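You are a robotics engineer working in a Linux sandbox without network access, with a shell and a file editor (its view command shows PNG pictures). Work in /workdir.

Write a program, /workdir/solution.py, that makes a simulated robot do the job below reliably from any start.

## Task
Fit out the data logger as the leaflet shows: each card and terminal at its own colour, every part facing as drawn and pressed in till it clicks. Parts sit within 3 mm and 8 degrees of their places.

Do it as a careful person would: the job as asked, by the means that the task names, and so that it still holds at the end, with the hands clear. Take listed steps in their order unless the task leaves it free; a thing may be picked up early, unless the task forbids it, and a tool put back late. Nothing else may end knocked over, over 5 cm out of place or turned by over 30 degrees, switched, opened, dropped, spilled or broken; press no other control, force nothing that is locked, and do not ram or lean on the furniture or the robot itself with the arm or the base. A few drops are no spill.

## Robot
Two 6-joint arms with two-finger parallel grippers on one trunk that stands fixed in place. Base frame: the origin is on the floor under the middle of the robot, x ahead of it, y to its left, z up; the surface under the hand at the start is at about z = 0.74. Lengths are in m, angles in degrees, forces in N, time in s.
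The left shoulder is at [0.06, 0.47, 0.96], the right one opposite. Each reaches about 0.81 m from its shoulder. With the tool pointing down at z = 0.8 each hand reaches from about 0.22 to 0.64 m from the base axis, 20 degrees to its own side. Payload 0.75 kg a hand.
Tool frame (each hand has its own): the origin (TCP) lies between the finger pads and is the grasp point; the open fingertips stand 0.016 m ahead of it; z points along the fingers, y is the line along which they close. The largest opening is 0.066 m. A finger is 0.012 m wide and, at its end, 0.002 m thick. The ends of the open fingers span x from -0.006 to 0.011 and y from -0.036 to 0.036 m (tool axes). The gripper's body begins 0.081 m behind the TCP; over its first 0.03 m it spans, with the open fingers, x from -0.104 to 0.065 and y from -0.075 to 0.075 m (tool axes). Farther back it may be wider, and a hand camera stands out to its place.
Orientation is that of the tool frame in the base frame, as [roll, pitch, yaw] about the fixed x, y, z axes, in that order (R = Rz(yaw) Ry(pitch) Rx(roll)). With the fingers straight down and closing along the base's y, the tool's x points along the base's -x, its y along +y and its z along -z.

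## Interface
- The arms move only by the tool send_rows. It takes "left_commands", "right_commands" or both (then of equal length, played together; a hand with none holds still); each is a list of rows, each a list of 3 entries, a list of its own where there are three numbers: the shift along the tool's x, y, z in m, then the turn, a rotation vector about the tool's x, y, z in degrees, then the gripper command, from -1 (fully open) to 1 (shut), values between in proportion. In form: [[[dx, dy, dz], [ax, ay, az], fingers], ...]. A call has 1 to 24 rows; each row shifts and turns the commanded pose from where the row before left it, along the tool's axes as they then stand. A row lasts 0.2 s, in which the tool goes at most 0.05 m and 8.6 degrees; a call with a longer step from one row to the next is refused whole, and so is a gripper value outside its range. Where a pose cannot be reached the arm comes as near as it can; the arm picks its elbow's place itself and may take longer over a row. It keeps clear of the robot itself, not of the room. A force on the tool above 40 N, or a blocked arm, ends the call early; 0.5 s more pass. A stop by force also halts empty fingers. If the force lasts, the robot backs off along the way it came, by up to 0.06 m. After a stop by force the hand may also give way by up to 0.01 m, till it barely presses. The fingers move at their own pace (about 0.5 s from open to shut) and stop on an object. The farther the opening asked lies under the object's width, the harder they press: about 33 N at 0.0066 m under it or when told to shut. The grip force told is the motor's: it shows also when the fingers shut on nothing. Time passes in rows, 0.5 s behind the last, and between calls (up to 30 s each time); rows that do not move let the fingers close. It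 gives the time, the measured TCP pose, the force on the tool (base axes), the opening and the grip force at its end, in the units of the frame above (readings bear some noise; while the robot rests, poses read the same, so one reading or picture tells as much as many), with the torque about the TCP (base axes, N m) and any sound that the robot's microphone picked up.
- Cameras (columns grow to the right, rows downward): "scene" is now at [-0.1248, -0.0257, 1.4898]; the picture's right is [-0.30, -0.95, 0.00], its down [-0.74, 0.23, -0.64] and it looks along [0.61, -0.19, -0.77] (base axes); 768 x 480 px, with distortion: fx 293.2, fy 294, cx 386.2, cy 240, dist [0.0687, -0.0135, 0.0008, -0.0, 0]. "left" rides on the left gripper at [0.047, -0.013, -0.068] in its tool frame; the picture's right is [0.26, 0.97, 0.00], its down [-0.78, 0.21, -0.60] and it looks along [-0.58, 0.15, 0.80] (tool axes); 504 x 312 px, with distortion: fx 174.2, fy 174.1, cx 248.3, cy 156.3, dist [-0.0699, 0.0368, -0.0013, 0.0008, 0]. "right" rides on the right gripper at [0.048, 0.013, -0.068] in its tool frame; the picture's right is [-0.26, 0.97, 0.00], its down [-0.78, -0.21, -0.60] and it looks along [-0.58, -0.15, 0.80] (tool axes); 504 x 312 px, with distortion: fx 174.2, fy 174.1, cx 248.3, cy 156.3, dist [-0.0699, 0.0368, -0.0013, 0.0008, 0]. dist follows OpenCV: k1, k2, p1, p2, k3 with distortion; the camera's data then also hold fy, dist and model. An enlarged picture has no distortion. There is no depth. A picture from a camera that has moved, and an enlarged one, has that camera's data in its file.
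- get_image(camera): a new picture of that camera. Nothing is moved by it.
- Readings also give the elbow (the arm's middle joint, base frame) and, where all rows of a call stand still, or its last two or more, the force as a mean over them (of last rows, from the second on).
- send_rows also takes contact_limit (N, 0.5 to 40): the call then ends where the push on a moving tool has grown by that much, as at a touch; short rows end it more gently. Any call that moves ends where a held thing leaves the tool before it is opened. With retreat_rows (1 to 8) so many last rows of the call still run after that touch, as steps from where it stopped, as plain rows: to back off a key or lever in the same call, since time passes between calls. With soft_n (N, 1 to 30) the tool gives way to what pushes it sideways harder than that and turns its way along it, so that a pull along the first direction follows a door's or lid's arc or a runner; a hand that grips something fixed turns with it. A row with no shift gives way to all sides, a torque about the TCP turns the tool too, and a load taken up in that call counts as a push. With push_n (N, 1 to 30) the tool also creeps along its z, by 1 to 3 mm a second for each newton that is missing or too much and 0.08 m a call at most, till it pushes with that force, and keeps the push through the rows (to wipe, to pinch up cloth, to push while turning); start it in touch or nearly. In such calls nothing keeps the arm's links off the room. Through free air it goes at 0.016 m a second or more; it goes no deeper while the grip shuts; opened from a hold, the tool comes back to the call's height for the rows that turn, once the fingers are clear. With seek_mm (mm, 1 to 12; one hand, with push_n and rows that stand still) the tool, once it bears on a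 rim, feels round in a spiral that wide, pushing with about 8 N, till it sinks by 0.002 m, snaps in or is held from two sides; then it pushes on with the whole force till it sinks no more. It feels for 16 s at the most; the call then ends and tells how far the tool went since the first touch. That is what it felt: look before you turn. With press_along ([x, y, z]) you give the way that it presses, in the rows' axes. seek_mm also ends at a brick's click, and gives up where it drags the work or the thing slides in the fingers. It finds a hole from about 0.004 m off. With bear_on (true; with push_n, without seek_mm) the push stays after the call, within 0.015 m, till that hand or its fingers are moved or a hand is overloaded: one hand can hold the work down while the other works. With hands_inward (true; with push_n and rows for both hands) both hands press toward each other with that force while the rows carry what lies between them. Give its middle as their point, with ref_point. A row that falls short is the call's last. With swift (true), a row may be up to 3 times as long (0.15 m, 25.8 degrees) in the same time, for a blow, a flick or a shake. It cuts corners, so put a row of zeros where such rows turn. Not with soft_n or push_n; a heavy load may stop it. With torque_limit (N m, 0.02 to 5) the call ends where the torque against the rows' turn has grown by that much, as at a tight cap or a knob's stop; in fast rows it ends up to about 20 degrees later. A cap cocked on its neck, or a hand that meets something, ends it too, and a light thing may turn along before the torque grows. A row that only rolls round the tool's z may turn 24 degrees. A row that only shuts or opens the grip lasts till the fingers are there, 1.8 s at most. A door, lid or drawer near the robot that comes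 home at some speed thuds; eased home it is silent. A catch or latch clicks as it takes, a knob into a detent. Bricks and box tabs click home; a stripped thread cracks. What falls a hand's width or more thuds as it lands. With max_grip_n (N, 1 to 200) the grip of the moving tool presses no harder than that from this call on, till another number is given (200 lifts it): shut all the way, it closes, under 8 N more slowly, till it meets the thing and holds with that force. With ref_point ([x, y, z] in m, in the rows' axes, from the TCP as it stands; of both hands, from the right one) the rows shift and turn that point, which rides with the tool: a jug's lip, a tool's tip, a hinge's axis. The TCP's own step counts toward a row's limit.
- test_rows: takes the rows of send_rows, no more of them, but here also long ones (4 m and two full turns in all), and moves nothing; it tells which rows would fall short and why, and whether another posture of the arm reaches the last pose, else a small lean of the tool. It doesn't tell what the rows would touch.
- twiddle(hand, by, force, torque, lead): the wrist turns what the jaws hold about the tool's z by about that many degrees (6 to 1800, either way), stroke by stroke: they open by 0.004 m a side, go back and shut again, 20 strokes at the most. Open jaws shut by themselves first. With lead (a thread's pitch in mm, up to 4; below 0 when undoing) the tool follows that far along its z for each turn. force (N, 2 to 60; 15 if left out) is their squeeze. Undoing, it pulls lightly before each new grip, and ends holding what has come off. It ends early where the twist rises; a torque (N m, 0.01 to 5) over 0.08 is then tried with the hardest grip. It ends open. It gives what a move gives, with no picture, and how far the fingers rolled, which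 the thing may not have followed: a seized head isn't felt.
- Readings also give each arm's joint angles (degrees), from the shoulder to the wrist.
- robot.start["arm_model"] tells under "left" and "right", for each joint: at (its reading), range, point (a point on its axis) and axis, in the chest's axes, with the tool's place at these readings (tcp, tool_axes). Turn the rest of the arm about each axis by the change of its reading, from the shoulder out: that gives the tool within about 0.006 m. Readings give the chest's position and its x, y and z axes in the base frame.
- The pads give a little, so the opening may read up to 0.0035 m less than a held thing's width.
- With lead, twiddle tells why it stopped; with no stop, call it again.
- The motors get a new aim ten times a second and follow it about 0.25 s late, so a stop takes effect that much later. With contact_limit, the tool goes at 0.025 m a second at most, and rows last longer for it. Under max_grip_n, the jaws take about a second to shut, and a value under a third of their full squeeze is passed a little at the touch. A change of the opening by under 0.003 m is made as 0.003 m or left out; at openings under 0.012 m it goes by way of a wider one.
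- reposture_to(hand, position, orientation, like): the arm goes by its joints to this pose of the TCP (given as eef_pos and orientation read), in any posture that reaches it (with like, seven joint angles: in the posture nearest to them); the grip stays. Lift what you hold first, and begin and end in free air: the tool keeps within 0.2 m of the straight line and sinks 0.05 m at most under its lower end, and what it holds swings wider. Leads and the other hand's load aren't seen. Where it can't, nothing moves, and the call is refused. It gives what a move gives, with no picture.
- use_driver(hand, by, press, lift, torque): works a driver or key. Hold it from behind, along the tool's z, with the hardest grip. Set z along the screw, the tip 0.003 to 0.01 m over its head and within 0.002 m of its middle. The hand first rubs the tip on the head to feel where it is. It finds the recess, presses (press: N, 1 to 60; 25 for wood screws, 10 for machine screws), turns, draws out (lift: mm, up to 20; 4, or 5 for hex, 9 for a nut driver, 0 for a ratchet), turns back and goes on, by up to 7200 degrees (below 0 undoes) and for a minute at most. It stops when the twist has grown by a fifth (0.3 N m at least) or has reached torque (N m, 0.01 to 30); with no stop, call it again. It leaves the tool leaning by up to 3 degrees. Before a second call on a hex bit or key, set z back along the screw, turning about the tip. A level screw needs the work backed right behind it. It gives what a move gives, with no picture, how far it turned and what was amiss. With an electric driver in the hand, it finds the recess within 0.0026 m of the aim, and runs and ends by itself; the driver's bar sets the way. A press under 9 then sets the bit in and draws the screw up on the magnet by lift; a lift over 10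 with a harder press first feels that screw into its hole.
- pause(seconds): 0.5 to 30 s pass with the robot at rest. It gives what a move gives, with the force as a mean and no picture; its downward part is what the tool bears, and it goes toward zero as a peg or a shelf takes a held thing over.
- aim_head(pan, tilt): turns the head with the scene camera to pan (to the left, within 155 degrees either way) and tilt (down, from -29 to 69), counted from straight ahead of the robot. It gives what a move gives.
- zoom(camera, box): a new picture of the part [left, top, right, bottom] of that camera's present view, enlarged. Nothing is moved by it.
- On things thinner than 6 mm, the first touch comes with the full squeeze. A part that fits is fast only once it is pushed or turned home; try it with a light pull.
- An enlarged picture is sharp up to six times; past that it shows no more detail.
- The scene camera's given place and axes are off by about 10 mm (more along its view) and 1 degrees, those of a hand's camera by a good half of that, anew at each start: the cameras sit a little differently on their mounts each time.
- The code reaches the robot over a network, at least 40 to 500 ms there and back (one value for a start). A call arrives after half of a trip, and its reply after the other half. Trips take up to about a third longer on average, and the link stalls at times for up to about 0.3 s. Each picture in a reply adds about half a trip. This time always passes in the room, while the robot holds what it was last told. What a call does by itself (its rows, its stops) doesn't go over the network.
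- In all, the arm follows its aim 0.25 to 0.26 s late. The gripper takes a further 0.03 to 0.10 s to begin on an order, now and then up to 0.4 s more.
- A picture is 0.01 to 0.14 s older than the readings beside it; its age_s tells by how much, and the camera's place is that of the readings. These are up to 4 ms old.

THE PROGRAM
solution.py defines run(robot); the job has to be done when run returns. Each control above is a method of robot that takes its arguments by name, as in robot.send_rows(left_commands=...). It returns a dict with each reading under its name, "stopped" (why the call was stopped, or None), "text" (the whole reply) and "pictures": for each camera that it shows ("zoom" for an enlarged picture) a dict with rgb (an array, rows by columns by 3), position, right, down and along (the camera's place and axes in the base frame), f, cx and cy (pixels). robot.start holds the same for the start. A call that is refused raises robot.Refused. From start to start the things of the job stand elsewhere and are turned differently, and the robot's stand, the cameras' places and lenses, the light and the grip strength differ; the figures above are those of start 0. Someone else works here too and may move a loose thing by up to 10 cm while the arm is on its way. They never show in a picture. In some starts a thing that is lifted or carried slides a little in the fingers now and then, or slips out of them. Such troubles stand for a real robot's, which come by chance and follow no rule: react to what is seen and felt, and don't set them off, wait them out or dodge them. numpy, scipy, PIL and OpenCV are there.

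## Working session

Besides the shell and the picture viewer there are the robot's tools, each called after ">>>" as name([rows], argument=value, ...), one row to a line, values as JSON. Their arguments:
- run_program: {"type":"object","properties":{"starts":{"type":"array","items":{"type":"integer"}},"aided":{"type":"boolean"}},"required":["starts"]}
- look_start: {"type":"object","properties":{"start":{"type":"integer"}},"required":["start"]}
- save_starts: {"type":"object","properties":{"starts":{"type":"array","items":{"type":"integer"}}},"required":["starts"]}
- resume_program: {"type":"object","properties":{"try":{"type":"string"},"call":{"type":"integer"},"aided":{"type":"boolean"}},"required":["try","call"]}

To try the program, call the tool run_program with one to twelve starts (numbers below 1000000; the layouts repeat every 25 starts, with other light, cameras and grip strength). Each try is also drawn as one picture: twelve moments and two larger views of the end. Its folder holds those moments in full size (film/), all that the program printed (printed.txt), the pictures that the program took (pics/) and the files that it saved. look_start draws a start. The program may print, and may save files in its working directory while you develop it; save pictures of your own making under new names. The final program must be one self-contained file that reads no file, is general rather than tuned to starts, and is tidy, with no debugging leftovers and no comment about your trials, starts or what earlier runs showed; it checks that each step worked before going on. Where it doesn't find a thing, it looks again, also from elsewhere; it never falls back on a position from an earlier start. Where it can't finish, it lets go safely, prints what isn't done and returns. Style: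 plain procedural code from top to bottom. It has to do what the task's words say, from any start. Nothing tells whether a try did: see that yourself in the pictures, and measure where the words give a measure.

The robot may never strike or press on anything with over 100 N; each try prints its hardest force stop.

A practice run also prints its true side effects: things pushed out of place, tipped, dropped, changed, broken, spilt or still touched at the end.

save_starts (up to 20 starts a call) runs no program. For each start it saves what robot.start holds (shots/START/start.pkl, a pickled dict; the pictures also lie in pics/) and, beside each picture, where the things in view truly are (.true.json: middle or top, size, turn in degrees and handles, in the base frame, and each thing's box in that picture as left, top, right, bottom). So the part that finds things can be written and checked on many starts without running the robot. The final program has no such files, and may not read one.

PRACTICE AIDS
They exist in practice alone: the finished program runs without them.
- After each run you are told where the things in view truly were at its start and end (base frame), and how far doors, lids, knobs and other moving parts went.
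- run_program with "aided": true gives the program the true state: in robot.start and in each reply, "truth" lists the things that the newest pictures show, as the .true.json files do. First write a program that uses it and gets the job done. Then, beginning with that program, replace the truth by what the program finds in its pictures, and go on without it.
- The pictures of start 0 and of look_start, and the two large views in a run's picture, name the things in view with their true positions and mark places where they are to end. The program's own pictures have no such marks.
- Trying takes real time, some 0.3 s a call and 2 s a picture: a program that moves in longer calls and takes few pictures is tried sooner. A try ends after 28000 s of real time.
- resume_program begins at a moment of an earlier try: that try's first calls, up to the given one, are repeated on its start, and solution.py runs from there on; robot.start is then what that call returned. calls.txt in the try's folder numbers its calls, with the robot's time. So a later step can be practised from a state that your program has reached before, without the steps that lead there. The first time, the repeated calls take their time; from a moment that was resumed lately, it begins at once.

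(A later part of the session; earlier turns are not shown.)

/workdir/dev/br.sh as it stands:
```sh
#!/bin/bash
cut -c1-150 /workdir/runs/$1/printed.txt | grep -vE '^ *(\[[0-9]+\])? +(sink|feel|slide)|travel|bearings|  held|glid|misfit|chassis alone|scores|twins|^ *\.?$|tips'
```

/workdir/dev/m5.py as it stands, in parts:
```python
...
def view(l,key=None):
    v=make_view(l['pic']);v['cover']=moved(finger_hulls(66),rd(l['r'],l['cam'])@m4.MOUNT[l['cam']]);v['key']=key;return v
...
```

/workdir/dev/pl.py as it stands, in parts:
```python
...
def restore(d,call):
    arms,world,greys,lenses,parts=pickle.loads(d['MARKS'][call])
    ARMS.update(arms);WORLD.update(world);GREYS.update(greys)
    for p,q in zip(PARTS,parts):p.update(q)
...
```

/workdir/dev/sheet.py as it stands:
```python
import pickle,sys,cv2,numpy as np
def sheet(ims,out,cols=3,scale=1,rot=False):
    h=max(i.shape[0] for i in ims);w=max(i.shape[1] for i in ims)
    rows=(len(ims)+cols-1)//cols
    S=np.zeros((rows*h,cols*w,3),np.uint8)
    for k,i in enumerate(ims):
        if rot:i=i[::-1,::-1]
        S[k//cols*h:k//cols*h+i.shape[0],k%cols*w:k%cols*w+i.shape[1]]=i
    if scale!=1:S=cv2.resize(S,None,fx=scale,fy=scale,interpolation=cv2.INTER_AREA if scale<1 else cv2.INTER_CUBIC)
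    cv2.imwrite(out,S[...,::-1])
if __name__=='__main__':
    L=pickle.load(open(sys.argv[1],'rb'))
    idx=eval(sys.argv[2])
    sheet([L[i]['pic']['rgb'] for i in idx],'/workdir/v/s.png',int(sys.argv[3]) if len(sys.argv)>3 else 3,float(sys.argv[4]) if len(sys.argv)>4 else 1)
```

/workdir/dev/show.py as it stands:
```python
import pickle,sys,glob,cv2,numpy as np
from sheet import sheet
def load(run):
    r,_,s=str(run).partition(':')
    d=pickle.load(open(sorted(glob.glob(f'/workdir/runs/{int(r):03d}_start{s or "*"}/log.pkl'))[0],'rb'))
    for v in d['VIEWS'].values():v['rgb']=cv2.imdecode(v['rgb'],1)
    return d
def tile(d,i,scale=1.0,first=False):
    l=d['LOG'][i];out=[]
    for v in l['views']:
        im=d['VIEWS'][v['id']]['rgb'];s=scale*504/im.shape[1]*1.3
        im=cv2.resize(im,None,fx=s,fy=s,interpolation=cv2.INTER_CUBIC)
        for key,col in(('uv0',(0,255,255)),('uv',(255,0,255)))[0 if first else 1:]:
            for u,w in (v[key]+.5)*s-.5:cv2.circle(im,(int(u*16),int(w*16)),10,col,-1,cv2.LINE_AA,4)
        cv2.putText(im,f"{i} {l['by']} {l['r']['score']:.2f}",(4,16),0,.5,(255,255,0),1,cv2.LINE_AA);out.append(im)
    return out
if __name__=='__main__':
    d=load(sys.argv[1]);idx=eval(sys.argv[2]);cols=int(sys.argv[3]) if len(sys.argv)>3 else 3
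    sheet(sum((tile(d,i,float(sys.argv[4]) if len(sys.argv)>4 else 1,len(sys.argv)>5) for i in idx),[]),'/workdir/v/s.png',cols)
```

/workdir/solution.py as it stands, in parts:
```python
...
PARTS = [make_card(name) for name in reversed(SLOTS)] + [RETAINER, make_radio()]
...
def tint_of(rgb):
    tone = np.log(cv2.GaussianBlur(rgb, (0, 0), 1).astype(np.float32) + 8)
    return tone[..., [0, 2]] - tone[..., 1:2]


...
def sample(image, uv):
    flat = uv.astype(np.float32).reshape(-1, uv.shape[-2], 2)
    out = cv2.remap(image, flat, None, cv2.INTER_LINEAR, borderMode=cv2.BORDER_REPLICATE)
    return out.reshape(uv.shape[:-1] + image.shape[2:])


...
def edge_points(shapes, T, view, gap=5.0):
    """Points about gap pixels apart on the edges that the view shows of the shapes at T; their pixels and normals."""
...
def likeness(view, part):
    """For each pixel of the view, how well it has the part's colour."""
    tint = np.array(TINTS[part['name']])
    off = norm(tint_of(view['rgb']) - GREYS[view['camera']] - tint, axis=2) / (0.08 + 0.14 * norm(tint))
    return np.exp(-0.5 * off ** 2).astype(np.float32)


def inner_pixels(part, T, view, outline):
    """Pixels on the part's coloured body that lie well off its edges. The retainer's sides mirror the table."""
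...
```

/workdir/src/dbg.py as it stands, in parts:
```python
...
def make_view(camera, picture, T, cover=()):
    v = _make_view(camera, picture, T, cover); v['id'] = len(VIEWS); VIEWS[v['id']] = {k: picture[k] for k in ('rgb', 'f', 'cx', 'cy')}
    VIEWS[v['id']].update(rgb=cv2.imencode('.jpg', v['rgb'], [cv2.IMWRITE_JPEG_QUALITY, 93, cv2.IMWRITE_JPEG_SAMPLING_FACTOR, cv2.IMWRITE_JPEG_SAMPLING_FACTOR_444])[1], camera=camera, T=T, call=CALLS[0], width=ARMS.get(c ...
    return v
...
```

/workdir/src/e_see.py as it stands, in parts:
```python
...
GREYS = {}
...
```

```bash
cd /workdir; dev/br.sh 053_start75 | cut -c1-200 | awk 'NR<14 || /== two way terminal/{c++} NR<14 || c>=14' | head -120
```

```text
  mount left [ 12.3  -5.  -14.4] [0.65 0.65 0.9 ]
  mount right [ 8.8 -1.  -5. ] [0.91 0.91 0.91]
 [0] [1]  chassis [534.9 -46.3 739.3] [ 0.1  0.5 -0.3] 0.63
  found memory card 0.65 [536.4 175.2 796. ] [ 0. -0. -0.] True inf
  found two way terminal 0.76 [ 261.9 -131.2  746.2] [  2. -91.   2.] False 8.9
  found power card 0.71 [536.  135.1 796.3] [ 0. -0. -0.] True inf
  found three way terminal 0.77 [ 423.3 -149.7  754. ] [ 40. -83.  40.] False 0.0
  found input card 0.67 [535.9  95.3 796.2] [ 1. -0. -0.] True inf
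  found radio module 0.72 [ 526.8 -181.9  760.3] [ -40. -102.  102.] False inf
  found processor card 0.72 [536.3 215.1 796.3] [-0.  0. -0.] True inf
  found card retainer 0.72 [ 557.8 -312.4  753.1] [  0.   0. -31.] False inf
  found four way terminal 0.62 [ 437.4 -280.5  754.4] [103. -38. 105.] False 11.6
== memory card
== two way terminal
-- call 593 cpu 98
  found two way terminal 0.73 [ 261.6 -131.1  746.6] [  3. -92.   2.] False 18.7
  plan two way terminal 13.6 0.0 (0, 0) [314. -10. 746.]
  hidden [0. 0. 0.] [False False False]
 [239]  seen [ 0.2 -2.7  0.6 -0.   1.9 -0.6] [0.74] 0.52
  at grip [-0.3 -0.2  0.4] [-0.5  0.2  0. ]
  width 0.0
-- call 619 cpu 101
  found two way terminal 0.47 [490.3   9.2 778.7] [-105.   30. -132.] False 0.0
 [312] [313] [314] [315] [316]  seen [ 0.5  5.4 -3.3 -0.9  1.8  5.9] [0.2  0.2  0.17 0.21 0.19] 0.21
-- call 642 cpu 122
  found two way terminal 0.45 [489.5   8.4 776.6] [ 9. 85.  2.] False 0.7
 [376] [377] [378] [379] [380]  seen [ -5.4   4.1  -2.1 -14.    0.5  -3.9] [0.3  0.35 0.54 0.46 0.3 ] 0.52
  plan two way terminal 12.5 3.9 (15, 0) [330.  60. 740.]
  hidden [0. 0. 1.] [False  True False]
 [383] [384] [385] [386] [387]  seen [ 1.   3.6 -3.4 -2.   0.4  7. ] [0.36 0.57 0.54 0.63 0.54] 0.51
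-- call 672 cpu 146
  found two way terminal 0.51 [489.9  12.1 779.5] [37. 73. 30.] False 0.1
 [458] [459] [460] [461] [462]  seen [ 4.2  3.8  2.2  3.4  2.5 -6.4] [0.19 0.23 0.26 0.17 0.2 ] 0.13
-- call 695 cpu 167
  found two way terminal 0.55 [490.    9.6 778.2] [20. 83. 14.] False 0.7
 [537] [538] [539] [540] [541]  seen [-4.1  4.  -2.3 -2.9  1.2 -2.9] [0.27 0.34 0.28 0.27 0.34] 0.32
-- call 719 cpu 190
  found two way terminal 0.48 [488.7  10.1 778.5] [-109.   28. -115.] False 0.0
 [623] [624] [625] [626] [627]  seen [-1.5  4.8 -5.1  0.7 -2.3  5. ] [0.23 0.27 0.33 0.19 0.29] 0.24
-- call 742 cpu 212
  found two way terminal 0.42 [482.7  13.  777.7] [  -4. -120.  130.] False 0.0
  found two way terminal 0.45 [490.7   8.9 779.3] [   8. -106.  -26.] False 0.0
 [737] [738] [739] [740] [741]  seen [ 3.5  5.2  0.4  3.1  2.1 -4.8] [0.2  0.16 0.13 0.21 0.23] 0.16
-- call 775 cpu 241
  found two way terminal 0.51 [489.3   8.9 778.8] [23. 76.  9.] False 1.1
 [822] [823] [824] [825] [826]  seen [-4.3  4.1 -2.2 -2.3  1.3 -2.5] [0.25 0.35 0.2  0.32 0.36] 0.37
-- call 797 cpu 261
  found two way terminal 0.44 [484.7   3.1 781.5] [ 127. -125.    2.] False 0.9
 [904] [905] [906] [907] [908]  seen [-10.7  -9.5   5.6  -1.3   2.4  -4. ] [0.26 0.25 0.29 0.32 0.27] 0.17
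-- call 820 cpu 279
  found two way terminal 0.49 [486.5   8.  778.9] [ 55. -55.  74.] False 0.0
 [990] [991] [992] [993] [994]  seen [-0.3  6.7 -5.1 -0.7  2.3  0.5] [0.25 0.29 0.34 0.14 0.23] 0.16
== three way terminal
-- call 844 cpu 300
  found three way terminal 0.76 [ 423.6 -149.8  754.2] [ 40. -83.  40.] False 0.0
 [1000] [1001] [1002] [1003] [1004]  seen [-0.3  1.2 -1.1 -1.3  1.5  0.5] [0.52 0.76 0.66 0.42 0.43] 0.75
 [1007] [1008] [1009] [1010] [1011]  seen [-1.4  0.6 -0.4  0.4  0.1  0.4] [0.53 0.78 0.71 0.4  0.44] 0.79
  plan three way terminal 13.4 0.0 (0, 0) [324. -70. 746.]
  hidden [0. 0. 0.] [False False False]
 [1013]  seen [ 0.   0.5  0.1  0.1 -0.5  0.1] [0.78] 0.64
  at grip [ 0.2  0.2 -0.8] [-0.8  1.   0.1]
  gripped 21.8 of 22.5
  down [1.  0.2] [-5.7 -8.5  8.9]
-- call 902 cpu 307
  found three way terminal 0.79 [327.5 -60.  746.3] [-91. -53. -91.] False 8.0
  plan three way terminal 8.4 1.5 (0, 0) [330.  60. 740.]
  hidden [0. 0. 0.] [False False False]
 [1025] [1026] [1027] [1028] [1029]  seen [ 0.7 -0.6  2.9 -0.2 -0.8  0.9] [0.56 0.66 0.66 0.38 0.37] 0.67
  at grip [ 0.1 -0.5  0.5] [ 0. -0.  0.]
  gripped 21.8 of 22.5
  down [1.  0.2] [-1.6  3.8 10.3]
-- call 946 cpu 313
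  found three way terminal 0.73 [324.1  56.5 751.6] [ 1. -1. 91.] False 32.2
  plan three way terminal 0.9 0.3 (0, 0) home
  hidden [0. 0. 0.] [False False False]
 [1044] [1045] [1046] [1047] [1048]  seen [-1.5  4.1 -1.3 -6.   0.1  0.6] [0.65 0.64 0.78 0.48 0.44] 0.8
  at grip [-0.4 -0.9 -1.6] [-0.7  0.1  0. ]
  gripped 21.4 of 22.5
  slid 5.3 of 3.7 effort 0 [ 4.1  4.5 -2.2] [0.2 1.1]
  slid 4.0 of 2.4 effort 0 [ 4.   4.3 -3.6] [-0.1  0.1]
  sunk to [2.  1.5] [-4.4 -1.1 11.1]
  heard snap
  slid -0.5 of -9.5 effort 11.3 [-2.7 -3.8 12.7] [-0.3 -0.4]
== four way terminal
-- call 1081 cpu 324
  found four way terminal 0.62 [ 438.  -280.3  754.6] [102. -37. 105.] False 23.2
  plan four way terminal 7.9 1.4 (0, 0) [330. -60. 740.]
  hidden [0. 0. 0.] [False False False]
 [1087] [1088] [1089] [1090] [1091]  seen [-0.9 -0.4 -0.2  0.7  1.5  0.3] [0.57 0.54 0.48 0.3  0.23] 0.49
  at grip [-0.  -0.   0.3] [-0.   0.1  0.2]
  gripped 28.9 of 30.0
  down [ 0.8 -0.1] [-2.7 -3.2  7.4]
-- call 1126 cpu 329
  found four way terminal 0.67 [331.8 -59.6 751.9] [ -1.  -1. -90.] False 41.2
  plan four way terminal 0.3 0.1 (0, 0) home
  hidden [0. 0. 0.] [False False False]
 [1102] [1103] [1104] [1105] [1106]  seen [-3.1 -0.3  0.1 -0.6 -0.3 -0.1] [0.62 0.68 0.6  0.55 0.4 ] 0.72
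  at grip [-1.1 -0.9 -3. ] [-2.1  1.2 -0.4]
  gripped 28.9 of 30.0
  sunk to [0.5 1.3] [3.7 4.2 5.1]
  heard snap
  slid -1.1 of -9.3 effort 10.6 [ 0.4 -0.2 15.4] [-0.1 -0.2]
== two way terminal
-- call 1186 cpu 335
  found two way terminal 0.4 [476.5  14.  781.6] [-89.  62.  27.] False 1.5
 [1156] [1157] [1158] [1159] [1160]  seen [-0.7  7.5 -0.4  0.9  4.4 -5.6] [0.24 0.34 0.35 0.38 0.33] 0.17
-- call 1199 cpu 347
  found two way terminal 0.56 [489.3  16.  775.7] [ 63. -73.  64.] False 0.7
 [1347] [1348] [1349] [1350] [1351]  seen [-3.1 -0.2 -6.3 -4.3  5.1  3. ] [0.48 0.53 0.41 0.48 0.54] 0.5
 [1354] [1355] [1356] [1357] [1358]  seen [-1.1  0.5 -3.1  4.3 -2.8  2.9] [0.48 0.57 0.39 0.49 0.43] 0.38
 [1361] [1362] [1363] [1364] [1365]  seen [-1.5  0.4 -3.1 -0.4 -2.   4. ] [0.43 0.62 0.36 0.31 0.45] 0.36
  plan two way terminal 14.2 4.5 (-15, 0) [340. 138. 748.]
  hidden [0. 0. 1.] [False False False]
 [1368] [1369] [1370] [1371] [1372]  seen [-1.5  4.2 -3.2 -2.6  0.1 -1.7] [0.47 0.53 0.49 0.59 0.54] 0.26
-- call 1283 cpu 392
  found two way terminal 0.41 [495.1  16.2 782.3] [ -7. 167.   9.] False 0.1
  found two way terminal 0.56 [489.6  11.8 780.3] [ -83.   44. -116.] False 0.0
 [1491] [1492] [1493] [1494] [1495]  seen [ 5.4  6.2  3.6  1.4 -1.9 -9.7] [0.21 0.23 0.21 0.18 0.15] 0.13
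-- call 1315 cpu 419
  found two way terminal 0.43 [483.5  12.2 783. ] [25. 23. 93.] False 0.2
```

```bash
cd /workdir; ls runs/053_start75/film; sed -n 1,130p src/f_plan.py; sed -n 1,30p src/b_things.py
```

```text
00_0s.png
01_74s.png
02_136s.png
03_213s.png
04_328s.png
05_500s.png
06_758s.png
07_939s.png
08_1164s.png
09_1431s.png
10_1858s.png
11_2215s.png
# ---------------------------------------------------------------- planning

CELL = 2.0
CORNER = np.array([0.0, -900.0])
SLICES = np.array([16, 12, 8, 4, 0, -5, -10, -16, -23, -30, -37, -45, -52])
FINGER = np.array([(np.interp(z, [-52, -43, -35, 16], x), np.interp(z, [-52, -35, 16], y), z) for z in SLICES
                   for x in ([-28, -25, -20, -2.3], [2.6] * 4, [32, 28, 20, 7.5]) for y in ([6, 5, 0], [25, 24, 1.8])])
SKEWS = list(product((0, -15, 15, -28, 28, -42, 42), (0, -10, 10, -20, 20, -32, 32)))
BODY = np.array([(x, y, z) for x, z in ((-24, -111), (-24, -96), (-24, -81), (-8, -81), (8, -81), (24, -81), (24, -96),
                                        (24, -111)) for y in range(-75, 76, 15)]
                + [(x, y, z) for x in range(-104, -39, 16) for y in (-24, -8, 8, 24) for z in (max(x - 50, -100), -135)]
                + [(x, y, z) for x, z in ((42, -74), (54, -66), (65, -84), (45, -110)) for y in (-20, 0, 20)], float)


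def clutter():
    """The robot's own front, and where other things may stand: beside the jig and behind it, save where a part lies."""
    chassis = WORLD['chassis']
    x, y, _ = apply(inv(chassis), np.concatenate([s['corners'] for s in loose_shapes()] + [chassis[None, :3, 3]])).T
    right, leaflet = y[np.abs(x) < 115].min(initial=-360) - 25, min(y[x > 165].max(initial=-900) + 10, -100)
    zones = [box(-110, 100, -900, right, 0, 140), box(-110, 400, 480, 900, 0, 150), box(195, 400, leaflet, 900, 0, 280)]
    return moved(zones, chassis) + [box(0, 205, -900, 900, 0, 858)]


def height_map(but, extra):
    """How high the known things and the extra shapes stand at each place."""
    shapes = moved(standing_shapes(but), WORLD['chassis']) + loose_shapes(but) + extra
    heights = np.full((900, 480), TABLE, np.float32)
    for s in sorted(shapes, key=lambda s: s['corners'][:, 2].max()):
        outline = cv2.convexHull(((s['corners'][:, :2] - CORNER) / CELL * 16).astype(np.int32))
        cv2.fillConvexPoly(heights, outline, float(s['corners'][:, 2].max()), shift=4)
    return heights


def height_maps(but=None):
    """How high things stand round each place: for the fingers, for the gripper's body and for the arm."""
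    heights = height_map(but, clutter())
    return [cv2.dilate(heights, cv2.getStructuringElement(cv2.MORPH_ELLIPSE, (n, n))) for n in (3, 9, 35)]


def above(heights, P):
    cells = ((P[..., :2] - CORNER) / CELL + 0.5).astype(int)
    return P[..., 2] - heights[cells[..., 1].clip(0, 899), cells[..., 0].clip(0, 479)]


def room(maps, hand, q, opening):
    """How far the fingers, and how far the rest of the arm, are above what lies under them, for many postures."""
    tools = tool_at(hand, q)
    P = apply(tools, np.r_[FINGER, FINGER * [1, -1, 1]])
    P += np.repeat([0.5, -0.5], len(FINGER))[:, None] * (tools[:, :3, 1] * np.reshape(opening, (-1, 1)))[:, None]
    links = np.concatenate([apply(frames(hand, q)[3], [(0, 0, 0), (0, 0, -70), (0, 0, -140)]),
                            apply(tools, [(0, 0, -150)])], 1)
    body = np.minimum(above(maps[1], apply(tools, BODY)).min(1), above(maps[2], links).min(1) - 35)
    return above(maps[0], P).min(1), body


def strain(maps, hand, tools, openings):
    """How awkward each tool pose is for the arm, coming straight down to it; inf where it won't do."""
    cost = np.full(len(tools), np.inf)
    index = np.flatnonzero(tools[:, 2, 2] < -0.3)
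    q, high = joints_for(hand, tools[index]), joints_for(hand, shift(z=25) @ tools[index])
    good = (np.minimum(q, high) > LOW + [6, 6, 18, 8, 13, 8]) & (np.maximum(q, high) < HIGH - [8, 3, 8, 8, 8, 8])
    good = (good & (np.abs(q - high) < 60)).all(1)
    index, q = index[good], q[good]
    if len(index):
        openings = np.broadcast_to(openings, len(tools))[index]
        fingers, body = room(maps, hand, q, openings)
        fingers = np.minimum(fingers, room(maps, hand, q, np.maximum(openings - 10, 0))[0])
        lean = np.degrees(np.arccos(-tools[index, 2, 2].clip(-1, 1)))
        excess = np.array([lean / 50, (lean - 52) / 7, (q[:, 1] - 60) / 6, (62 - q[:, 2]) / 20, (46 - q[:, 2]) / 6,
                           (30 - q[:, 4]) / 20, (15 - body) / 12, (4 - fingers) / 5])
        cost[index] = np.where((fingers > 0.4) & (body > 3), (excess.clip(0) ** 2).sum(0), np.inf)
    return cost


def skewed(tools, skew):
    """The tool poses turned about their fingertips: by one angle round the plumb line and by another out of level."""
    turns = Rotation.from_rotvec([0, 0, skew[0]] + skew[1] * np.cross(tools[..., :3, 1], [0, 0, 1]), degrees=True)
    tips = apply(tools, TIP)
    return pose(turns.as_matrix(), tips - turns.apply(tips) + [0, 0, abs(skew[1]) / 12]) @ tools


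def spare_for(skew):
    """By how much the fingers open wider than the part."""
    return 12 + abs(skew[0]) / 2 + abs(skew[1]) / 6


def grip_costs(part, maps, T, spare, skew=(0, 0)):
    """For each hand and each grip, the cost of holding the part at T with the fingers opening by spare.

    The hand's camera sees too little of the part if it looks straight down or nearly level."""
    level = np.flatnonzero(np.abs(part['grips'][:, :3, 1] @ T[2, :3]) < 0.4)
    costs = np.full((2, len(part['grips'])), np.inf)
    for k, hand in enumerate(SIDE):
        if len(level):
            tools = skewed(T @ part['grips'][level], skew)
            sight = np.degrees(np.arccos(tools[:, 2, :3] @ unit(ARMS[hand]['mount'][:3, 3] - TIP)))
            costs[k, level] = strain(maps, hand, tools, np.minimum(part['widths'][level] + spare, 66))
            costs[k, level] += np.maximum((22 - sight) / 10, (sight - 60) / 14).clip(0) ** 2
    unsure = abs(skew[0]) / 6 + abs(skew[1]) / 6 + (part['widths'] * skew[1] / 290) ** 4
    return (costs + part['costs'] / 2 + unsure).ravel()


def occupant(place, part):
    """The part, be it this one or another, that stands where this one would be at the place; or None."""
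    return next((other for other in PARTS if other['T'] is not None
                 and norm(middle_of(other) - middle_of(part, place)) < 21), None)


def resting_places(part, maps):
    """Poses in which the part may be set down on the way, and what each adds to the cost."""
    places, is_card = [], part['name'] in SLOTS
    if is_card:
        places = [(T, 0) for T in WORLD['chassis'] @ CARD_PLACES if occupant(T, part) is None]
    for x, y in ((320, 0), (330, 60), (330, -60), (340, -150), (340, -250), (340, 150)):
        for rest in part['rests'][:1 if part is RETAINER else 3]:
            for T in shift(x, y, TABLE) @ spin(2, np.arange(0, 360, 30)) @ rest:
                P = apply(T, part['corners'])
                if (P[:, 2] - above(maps[2], P) < TABLE + 1).all():
                    places.append((T, 8 * is_card))
    return places


def spare_place(hand, origin):
    """Where the held part, which was taken from origin, is best set down if it won't go where it was meant to."""
    arm, maps = ARMS[hand], height_maps()
    places, extras = map(np.array, zip((origin, 10), *resting_places(arm['held'], maps)))
    return places[(strain(maps, hand, places @ inv(arm['hold']), arm['width'] + 10) + extras / 2).argmin()]


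def plan(part, shunned, early=False):
# ---------------------------------------------------------------- the things of the job
# The chassis' frame has its origin on the jig under the middle of the chassis, x to the rear and y to the left.

TABLE = 740.0
JIG = 8.0
BOARD = 21.6
TIP = np.array([2.6, 0, 16])  # the middle of the fingertips in the tool's frame
PADS = np.array([2.6, 0, 9])  # where the fingers bear on what they hold
SLOTS = {'power card': 62, 'processor card': 34, 'input card': 6, 'memory card': -22}
RACK = (142, 182, 222, 262)
SOCKETS = {'two way terminal': (2, 62), 'three way terminal': (3, 18), 'four way terminal': (4, -34)}
# The logarithms of red and of blue against green, beside those of the grey jig.
TINTS = {'table': (-0.27, 0.23), 'power card': (0.95, 0), 'processor card': (0.23, 0.65), 'input card': (-0.68, -0.38),
         'memory card': (0.2, -1.1), 'card retainer': (0.02, -0.04), 'radio module': (-0.52, 0.5),
         'two way terminal': (0.6, -0.75), 'three way terminal': (-0.57, -0.54), 'four way terminal': (0, -0.02)}


def fixture_shapes():
    """The jig with its rack, and the empty chassis on it."""
    shapes = [box(-128, 111.5, -300, 300, -JIG, 0, 10), box(-68, 68, -100, 100, 0, 20, 5),
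              box(-65, 65, -96.5, 96.5, 20, BOARD, 4), box(-47, -37, -81, -71, BOARD, 23)]
    rim = [box(-72.5, -69.5, -104.4, 104.4, 0, 4.2), box(-69.5, 69.5, -104.4, -101.4, 0, 4.2)]
    shapes += rim + moved(rim, spin(2, 180))
    shapes += [mark(circle(x, y, BOARD, 2.4)) for x in (-59, 59) for y in (-91, 91)]
    for y in SLOTS.values():
        shapes += [box(-29, -21, y - 8, y + 8, BOARD, 22.6)] + pocket(30, y, 15.5, 1.3, 3, BOARD, 28.6, 1.2)
        shapes += pocket(20, y, 35.25, 1.3, 4, BOARD, 51.7, 2, 4.75)
    for y in RACK:
        shapes += pocket(0, y, 35.25, 1.3, 4, 0, 22, 2, 4.75)
    for y in (86, -46):
```

View /workdir/runs/053_start75/film.png

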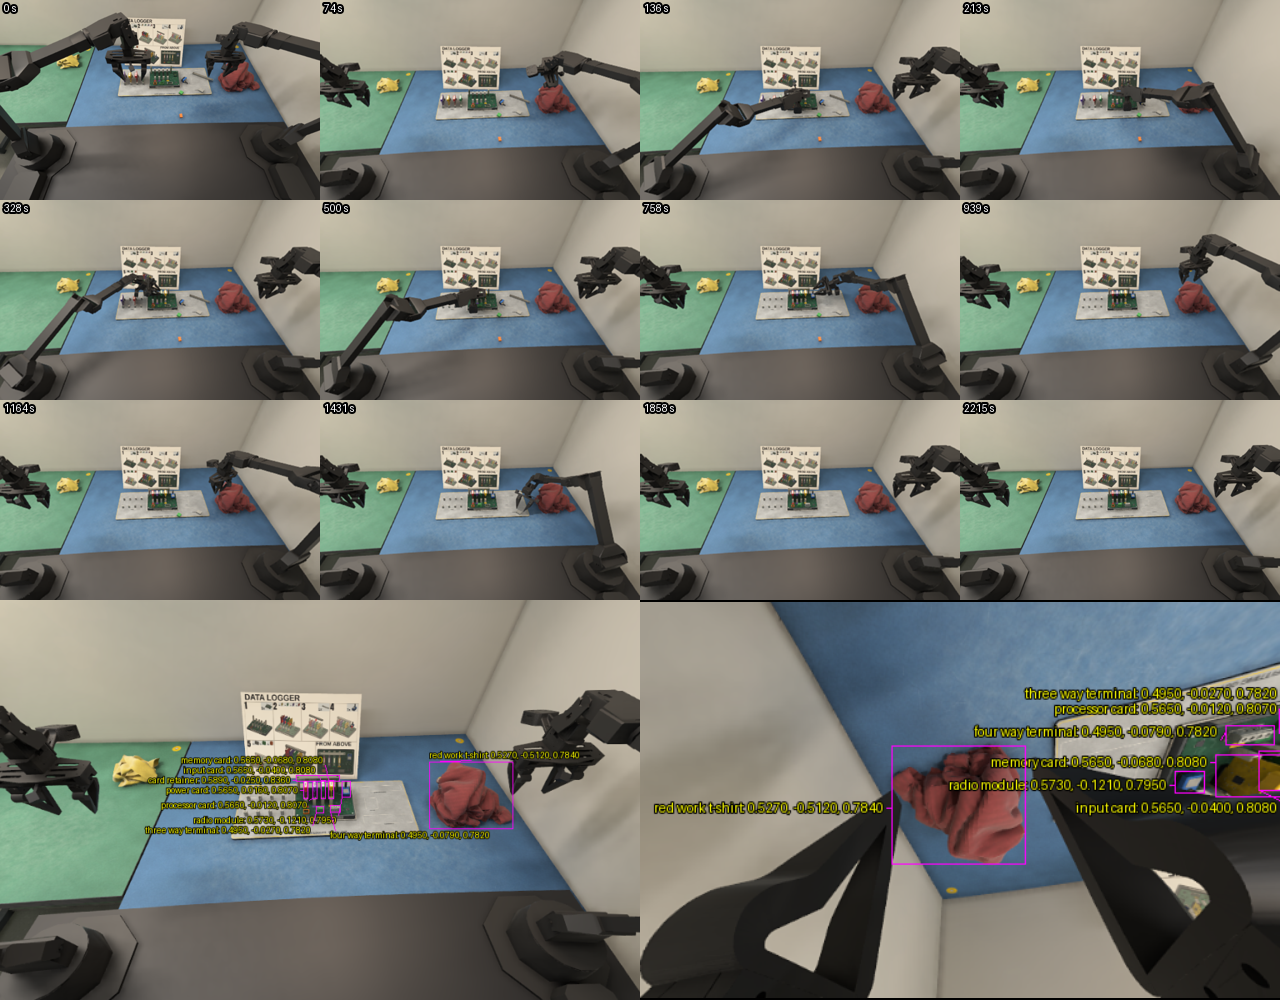

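```bash
cd /workdir; awk '/-- call 593/{c=1} c' runs/053_start75/printed.txt | head -34 | cut -c1-200; grep -n -E "^ *(59[3-9]|60[0-9]|61[0-9])\b" runs/053_start75/calls.txt | cut -c1-200; cd dev; python3 show.py 053:75 "[237,238,239,240,241,242]" 3
```

```text
-- call 593 cpu 98
 [235] [236]  scores two way terminal [0.73]
    twins [ 18.7  -6.3   0.  -15.9]
  found two way terminal 0.73 [ 261.6 -131.1  746.6] [  3. -92.   2.] False 18.7
  plan two way terminal 13.6 0.0 (0, 0) [314. -10. 746.]
    right tips [ 0.  0. 14.] closing [-0. -1. -0.] along [-0.18 -0.01 -0.98] [ 0.1   0.18 -0.98] x up -0.18
  hidden [0. 0. 0.] [False False False]
  travel right [  55.   28.  102.    8.   58. -136.] lift [0. 0. 0. 0.] short 0.0
 [239]  seen [ 0.2 -2.7  0.6 -0.   1.9 -0.6] [0.74] 0.52
    twins [ 18.7 -23.9 -16.9 -49.1]
 [240]    sink [ 1.1 16. ] [-0.2  1.  16. ] [-0.2 -0.9  0.3] [-3.7 -3.4  1.9] [-0.  -0.3 -0.7  0.1 -0.3 -0. ]
    sink [1.8 7. ] [0.2 1.8 7. ] [-0.  -0.6 -0. ] [-1.7 -1.7  2.1] [-0.1 -0.3 -0.6  0.1  0.  -0.2]
    sink [0.5 1.4] [-0.5  0.1  1.4] [-0.5 -0.2  0.1] [-1.2 -3.8  1.4] [-0.2 -0.4 -0.6  0.3 -0.2 -0.4]
    sink [0.4 0.9] [0.2 0.3 0.9] [-0.4 -0.3  0. ] [-2.2 -2.   1.2] [-0.3 -0.3 -0.5  0.5 -0.1 -0.6]
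    sink [0.8 1. ] [0.5 0.6 1. ] [-0.1  0.   0.2] [-1.8 -2.7  2.7] [-0.2 -0.3 -0.5  0.3 -0.1 -0.2]
    sink [0.9 1.2] [0.8 0.3 1.2] [-0.   0.   0.2] [-2.3 -1.8  1.8] [-0.1 -0.1 -0.5  0.3  0.1 -0.1]
    sink [1.2 1. ] [1.1 0.6 1. ] [ 0.1 -0.   0.1] [ 0.4 -0.2  1.3] [-0.  -0.1 -0.6  0.2  0.3  0.1]
    sink [1.1 0.9] [0.7 0.8 0.9] [0.1 0.1 0. ] [-1.1 -1.6  1.9] [ 0.  -0.1 -0.5  0.1  0.4  0.1]
    sink [ 0.9 -0. ] [-0.7 -0.5 -0. ] [-0.3  0.4  0. ] [-1.4 -2.3  0.5] [ 0.  -0.2 -0.5  0.   0.1  0.1]
    sink [ 2.5 11.6] [-1.8 -1.8 11.6] [-0.7  0.7  0. ] [-2.9 -3.9  2.1] [ 0.  -0.3 -0.5  0.  -0.5  0. ]
    sink [2.2 8.4] [1.6 1.4 8.4] [ 0.1 -0.2 -0.1] [ 0.5 -1.   2.4] [ 0.1 -0.2 -0.5  0.1  0.1  0. ]
    sink [0.5 4.1] [0.3 0.4 4.1] [-0.3  0.1 -0. ] [-1.6 -1.7  1.4] [ 0.  -0.2 -0.4  0.2  0.  -0.2]
    sink [0.4 0.4] [-0.3 -0.2  0.4] [-0.5  0.2  0. ] [-0.7 -0.5  2.5] [-0.2 -0.2 -0.4  0.3 -0.  -0.3]
  at grip [-0.3 -0.2  0.4] [-0.5  0.2  0. ]
  width 0.0
  glid 40 [ 0.8  1.3 42.7] [ 0.2 -0.1  0.1] 101.0
  travel right [ -1. -18. 114.  -2.  86.  -3.] lift [0. 0. 0. 0.] short 0.0
-- call 619 cpu 101
 [241] [242]  scores two way terminal [0.02]
  scores two way terminal [0.2  0.1  0.08 0.15 0.2 ]
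  scores two way terminal [0.29 0.08 0.11 0.16 0.22 0.25]
  travel right [32. 30. 66. -2. 86. -0.] lift [0. 0. 0. 0.] short 0.0
 [266]  bearings right [ 1.8 -1.6 -0.3 -0.1  0.3 -0. ] 0.6 prior [3.5 3.7 4.1 0.9 1.  1. ]
 [267]  scores two way terminal [0.   0.   0.17 0.   0.27 0.17]
593:593 761.3 s reposture_to
594:594 761.4 s zoom
595:595 761.9 s zoom
596:596 765.5 s send_rows
597:597 767.2 s reposture_to
598:598 768.8 s reposture_to
599:599 768.9 s zoom
600:600 769.0 s zoom
601:601 770.9 s send_rows
602:602 772.1 s send_rows
603:603 773.3 s send_rows
604:604 774.3 s send_rows
605:605 775.3 s send_rows
606:606 776.3 s send_rows
607:607 777.3 s send_rows
608:608 778.3 s send_rows
609:609 779.2 s send_rows
610:610 780.2 s send_rows
611:611 781.2 s send_rows
612:612 782.2 s send_rows
613:613 783.2 s send_rows
614:614 784.2 s send_rows
615:615 785.8 s send_rows
616:616 787.4 s send_rows
617:617 790.2 s send_rows
618:618 791.9 s reposture_to
619:619 793.5 s reposture_to
```

View /workdir/v/s.png

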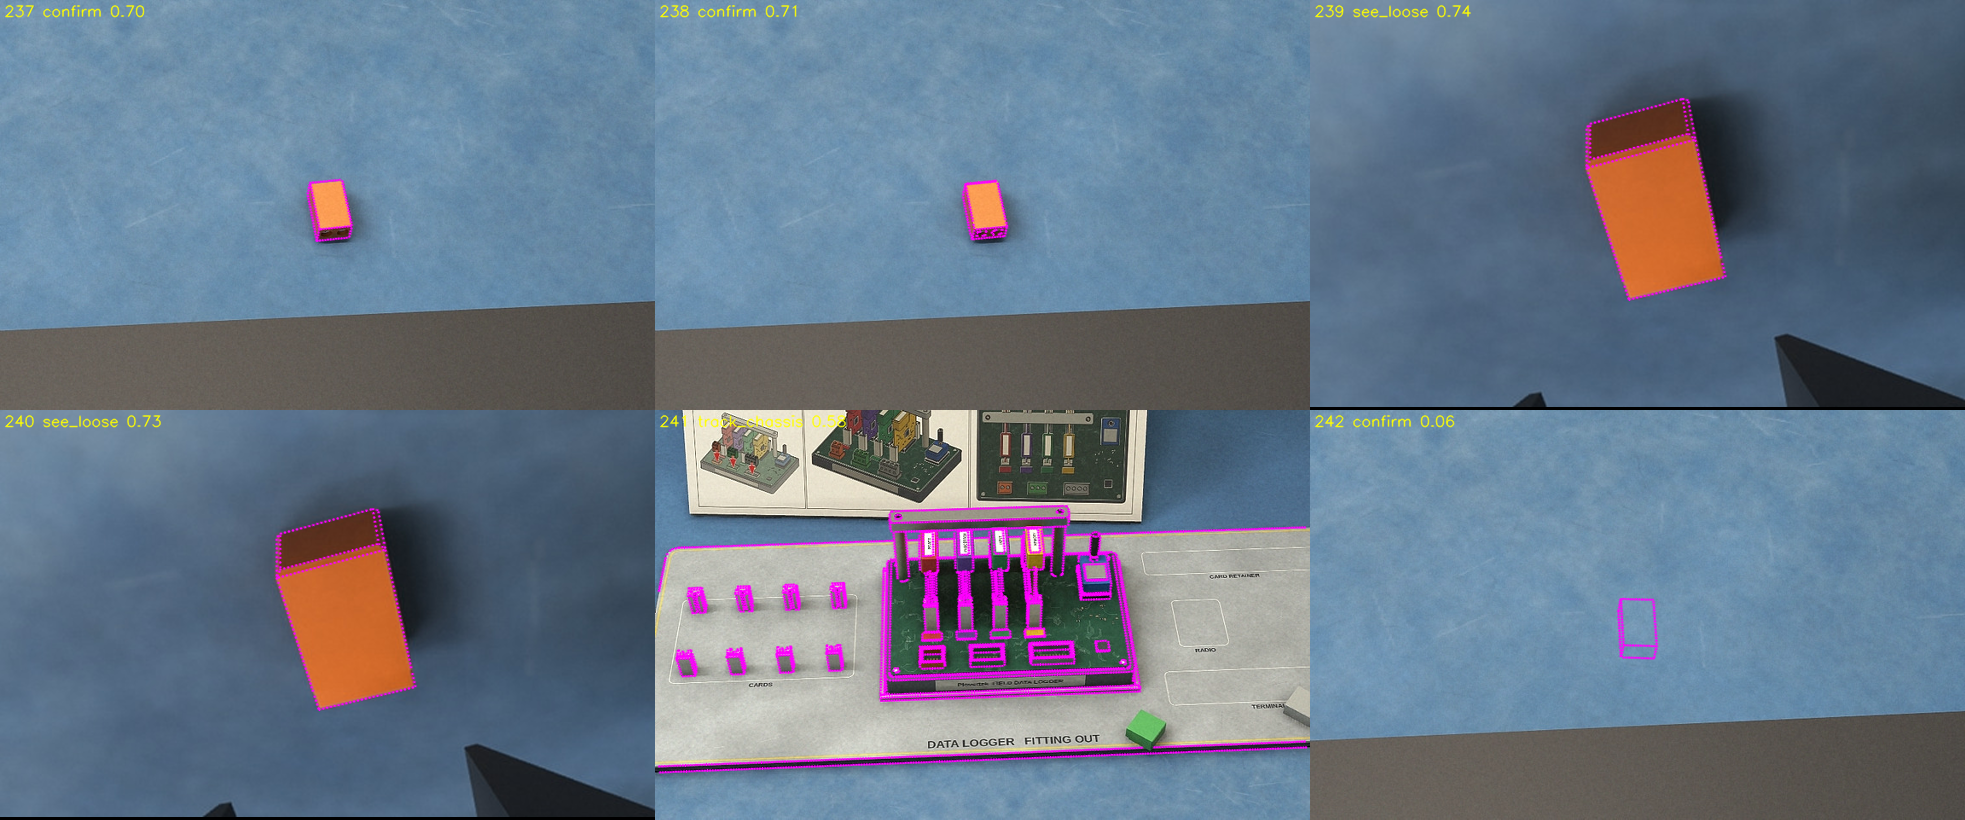

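```bash
cd /workdir/dev; cat > col.py <<'E'
from pl import *
import solution as S
d=load('053:73');restore(d,783)
P=PARTS[6];print(P['name'],GREYS)
for i in (236,255,):
    l=d['LOG'][i];v=d['VIEWS'][l['views'][0]['id']];view=S.make_view(v['camera'],v,v['T']);T=l['r']['T']
    outline = edge_points(P['rough'], T, dict(view, cover=[]), 3)[1]
    uv=inner_pixels(P,T,view,outline)
    t=sample(tint_of(view['rgb']),uv[None])[0]-GREYS['scene']
    lk=sample(likeness(view,P),uv[None])[0]
    for a,b,c in zip(uv,t,lk):print(a.round(),view['rgb'][int(a[1]),int(a[0])],b.round(2),round(float(c),2))
    print(lk.mean())
E
python3 col.py; sed -n 1,80p ../src/e_see.py; cat ../src/dbg.py
```

```text
two way terminal {'scene': array([-0.03, -0.  ], dtype=float32), 'left': array([-0.06,  0.03], dtype=float32), 'right': array([-0.05,  0.02], dtype=float32)}
[395. 236.] [255 174  93] [ 0.39 -0.59] 0.46
[396. 237.] [255 175  94] [ 0.38 -0.58] 0.44
[397. 236.] [254 175  94] [ 0.38 -0.58] 0.43
[383. 225.] [253 171  89] [ 0.4  -0.61] 0.52
[391. 233.] [255 177  96] [ 0.39 -0.59] 0.46
[395. 237.] [254 173  92] [ 0.39 -0.59] 0.46
[393. 232.] [254 175  94] [ 0.39 -0.59] 0.48
[386. 230.] [254 173  92] [ 0.39 -0.59] 0.48
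[391. 229.] [255 174  93] [ 0.39 -0.59] 0.47
[379. 223.] [253 172  91] [ 0.39 -0.6 ] 0.5
[398. 239.] [253 174  93] [ 0.39 -0.59] 0.46
[379. 224.] [253 174  93] [ 0.39 -0.59] 0.46
[382. 227.] [253 173  90] [ 0.4  -0.61] 0.51
[379. 226.] [255 177  96] [ 0.39 -0.59] 0.45
[377. 222.] [254 173  92] [ 0.4  -0.59] 0.48
[396. 230.] [255 176  95] [ 0.38 -0.59] 0.44
0.46838593
[380. 258.] [110  68  45] [ 0.48 -0.34] 0.14
[382. 260.] [111  68  47] [ 0.48 -0.3 ] 0.09
[379. 261.] [107  65  46] [ 0.48 -0.33] 0.12
[378. 231.] [250 205 132] [ 0.29 -0.39] 0.09
[380. 224.] [255 251 246] [ 0.04 -0.03] 0.0
[378. 233.] [71 14  0] [ 0.46 -0.31] 0.13
[377. 257.] [113  69  46] [ 0.47 -0.36] 0.16
[385. 258.] [109  65  42] [ 0.48 -0.34] 0.14
[384. 229.] [255 209 133] [ 0.24 -0.42] 0.07
[384. 230.] [254 229 167] [ 0.29 -0.42] 0.12
[382. 264.] [103  63  44] [ 0.49 -0.3 ] 0.1
[376. 258.] [116  72  49] [ 0.48 -0.34] 0.13
[382. 255.] [111  67  44] [ 0.48 -0.34] 0.14
[385. 229.] [241 189 118] [ 0.24 -0.42] 0.08
[385. 224.] [152 153 144] [ 0.05 -0.07] 0.0
[385. 235.] [76 50 36] [ 0.12 -0.05] 0.0
0.094668
# ---------------------------------------------------------------- looking

LENSES = {}
GREYS = {}


def zoom(robot, camera, T, point, times):
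    """An enlarged picture round the point, from the camera that is at T."""
    lens = LENSES[camera]
    Q = apply(inv(T), point)
    xy = Q[:2] / max(Q[2], 1e-3)
    r2 = min(xy @ xy, 2.0)
    middle = xy * (1 + lens['dist'][0] * r2 + lens['dist'][1] * r2 ** 2) * lens['f'] + [lens['cx'], lens['cy']]
    size = np.array(lens['rgb'].shape[1::-1])
    half = size / times / 2
    middle = np.clip(middle, half, size - half)
    window = np.r_[middle - half, middle + half].round().astype(int).tolist()
    return robot.zoom(camera=camera, box=window)['pictures']['zoom']


def hand_view(robot, hand, point, times):
    """A view of the point from the hand's camera, placed where that camera is believed to be."""
    arm = ARMS[hand]
    picture = zoom(robot, hand, tool_now(hand) @ arm['mount'], point, times)
    EXTRA.append((hand, CALLS[0], arm['read'], camera_pose(picture), arm['mount']))  #D
    return make_view(hand, picture, tool_now(hand) @ arm['mount'], moved(finger_shapes(arm['width']), tool_now(hand)))


def fit_mount(view, width):
    """Where the view was truly taken from, by the dark outline of the open fingers; after the score of that fit."""
    outline, eye, results = finger_outline(width), view['T'][:3, 3], []
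    P, _, normal = edge_points(outline, np.eye(4), view, 8)
    shifts = np.mgrid[-20:21:2, -20:21:2, -20:21:2].reshape(3, -1).T
    uv, grey = project(view, P + shifts[:, None]), view['tone'].mean(2)
    for brighter in (0.5, 0.8, 1.2):
        dark = cv2.GaussianBlur(np.minimum(grey, np.percentile(grey, 15) + brighter), (0, 0), 2.5)
        best = shifts[(sample(dark, uv - 5 * normal) - sample(dark, uv + 5 * normal)).mean(1).argmax()]
        x, score, _ = fit(outline, np.eye(4), [view], doubt([8] * 3 + [0.4] * 3), eye, np.r_[best, 0, 0, 0], (16, 8, 4))
        results.append((score, inv(nudged(np.eye(4), x, eye)) @ view['T']))
    print('  mount', view['camera'], (max(results, key=first_of)[1] - view['T'])[:3, 3].round(1), np.round([r[0] for r in results], 2))  #D
    return max(results, key=first_of)


def find_mount(robot, hand):
    """Finds where the hand's camera really sits. If the fingers do not stand out, it tries another background."""
    arm, results = ARMS[hand], []
    for roll in (0, -60, 60):
        jump(robot, hand, joints_for(hand, shift(310, 480 * SIDE[hand], 1030) @ leaning(0, 0, roll)))
        view = hand_view(robot, hand, apply(tool_now(hand), (2, 0, 5)), 1.7)
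        results.append(fit_mount(dict(view, T=arm['mount'], cover=[]), arm['width']))
        if results[-1][0] > 0.85:
            break
    arm['mount'] = max(results, key=first_of)[1]


def scene_view(robot, point, times):
    picture = zoom(robot, 'scene', WORLD['scene'] @ WORLD['head'], point, times)
    return make_view('scene', picture, WORLD['scene'] @ camera_pose(picture))


def note_grey(view):
    """Notes the tint in which the view's camera shows the grey jig."""
    P = apply(WORLD['chassis'], np.mgrid[-120:105:8, -290:290:8, 1:2].reshape(3, -1).T)
    uv = project(view, P[~hidden(P, view['T'][:3, 3], moved(standing_shapes(), WORLD['chassis']) + view['cover'])])
    if inside(view, uv).sum() > 50:
        GREYS[view['camera']] = np.median(sample(tint_of(view['rgb']), uv[None, inside(view, uv)])[0], 0)


def find_chassis(robot):
    """Finds the chassis with the scene camera, and that camera's error from the chassis' standing level."""
    shapes = FIXTURE + [s for y in RACK for s in moved(PARTS[0]['shapes'], shift(y=y))]
    for pan, tilt in ((-3, 48), (-20, 45), (15, 45)):
        robot.aim_head(pan=pan, tilt=tilt)
        WORLD['head'] = camera_pose(robot.get_image(camera='scene')['pictures']['scene'])
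        T = shift(540, 0, TABLE + JIG) @ shift(y=700 * np.tan(np.radians(pan)))
        view = scene_view(robot, T[:3, 3], 2.0)
        T = locate(shapes, T, [view], doubt([45, 70, 8, 1, 1, 6]), T[:3, 3], 25000)['T']
        views = [scene_view(robot, apply(T, (0, y, 20)), 4.5) for y in (-110, 140)]
        found = locate(shapes, T, views, doubt([5, 5, 5, 1, 1, 1]), T[:3, 3])
        print('  chassis', found['T'][:3, 3].round(1), turn_of(found['T']).round(1), round(found['score'], 2))  #D


# ---- dev hooks
import pickle, time, sys, base64
np.set_printoptions(precision=2, suppress=True, linewidth=200)
LOG = []
EXTRA = []
JOINTS = []
VERBOSE = True
VIEWS = {}
CALLS = [0]
MARKS = {}
RESUME = None
_locate = locate
_make_view = make_view
def make_view(camera, picture, T, cover=()):
    v = _make_view(camera, picture, T, cover); v['id'] = len(VIEWS); VIEWS[v['id']] = {k: picture[k] for k in ('rgb', 'f', 'cx', 'cy')}
    VIEWS[v['id']].update(rgb=cv2.imencode('.jpg', v['rgb'], [cv2.IMWRITE_JPEG_QUALITY, 93, cv2.IMWRITE_JPEG_SAMPLING_FACTOR, cv2.IMWRITE_JPEG_SAMPLING_FACTOR_444])[1], camera=camera, T=T, call=CALLS[0], width=ARMS.get(camera, {}).get('width'), mount=ARMS.get(camera, {}).get('mount'))
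    return v
def locate(shapes, T, views, spread, pivot, *a, **k):
    r = _locate(shapes, T, views, spread, pivot, *a, **k)
    f = sys._getframe(1)
    while f.f_code.co_name.startswith('<'): f = f.f_back
    LOG.append(dict(by=f.f_code.co_name, T=T, spread=spread, pivot=pivot, r=r, args=a, part=(f.f_locals.get('part') or {}).get('name'),
                    views=[dict(id=v['id'], T=v['T'], uv0=edge_points(shapes, T, v, 4)[1].astype(np.float32), uv=edge_points(shapes, r['T'], v, 3)[1].astype(np.float32)) for v in views]))
    if f.f_code.co_name != 'confirm' or LOG[-2]['by'] != 'confirm': print(' [%d]' % (len(LOG) - 1), end='')
    return r
CAP = 3500
class Capped(Exception): pass
class Counted:
    def __init__(s, robot): s.robot, s.start, s.Refused = robot, robot.start, robot.Refused
    def __getattr__(s, name):
        def call(**k):
            CALLS[0] += 1
            if CALLS[0] > CAP: raise Capped()
            return getattr(s.robot, name)(**k)
        return call
def trace(tag, hand, T, points):
    arm = ARMS[hand]
    print('    ' + tag, np.round(gap_to(hand, T, points), 1), (apply(tool_now(hand), points) - apply(T, points)).mean(0).round(1), turn_of(tool_now(hand) @ inv(T)).round(1), arm['force'], (solve_joints(hand, arm['aim']) - arm['q']).round(1))
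def checkpoint():
    lenses = {c: dict({k: v for k, v in l.items() if k != 'rgb'}, shape=l['rgb'].shape) for c, l in LENSES.items()}
    MARKS[CALLS[0]] = pickle.dumps((ARMS, WORLD, GREYS, lenses, [{k: p[k] for k in ('T', 'lodged', 'done', 'votes', 'margin', 'rival') if k in p} for p in PARTS]))
    print('-- call', CALLS[0], 'cpu', round(time.process_time()))
if 'wake' in globals():
    _wake = wake
    def wake(robot):
        if RESUME is None:
            return _wake(robot)
        CALLS[0] = RESUME[0]
        arms, world, greys, lenses, parts = pickle.loads(base64.b64decode(RESUME[1]))
        ARMS.update(arms); WORLD.update(world); GREYS.update(greys)
        LENSES.update({c: dict(l, rgb=np.zeros(l['shape'], np.uint8)) for c, l in lenses.items()})
        for p, q in zip(PARTS, parts): p.update(q)
        return True
_run = run
def run(robot):
    t = time.process_time()
    try:
        _run(Counted(robot))
    except Capped:
        print('CAPPED')
    except Exception:
        import traceback; print('CRASH', traceback.format_exc())
    finally:
        pickle.dump(dict(JOINTS=JOINTS, LOG=LOG, VIEWS=VIEWS, MARKS=MARKS, EXTRA=globals().get('EXTRA'), WORLD=WORLD, GREYS=GREYS), open('log.pkl', 'wb'))
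        print(' ' * 2500 + '.')
        print('cpu', round(time.process_time() - t), 'pictures', len(VIEWS), 'calls', CALLS[0], 'not done', [p['name'] for p in PARTS if not p['done']])
```

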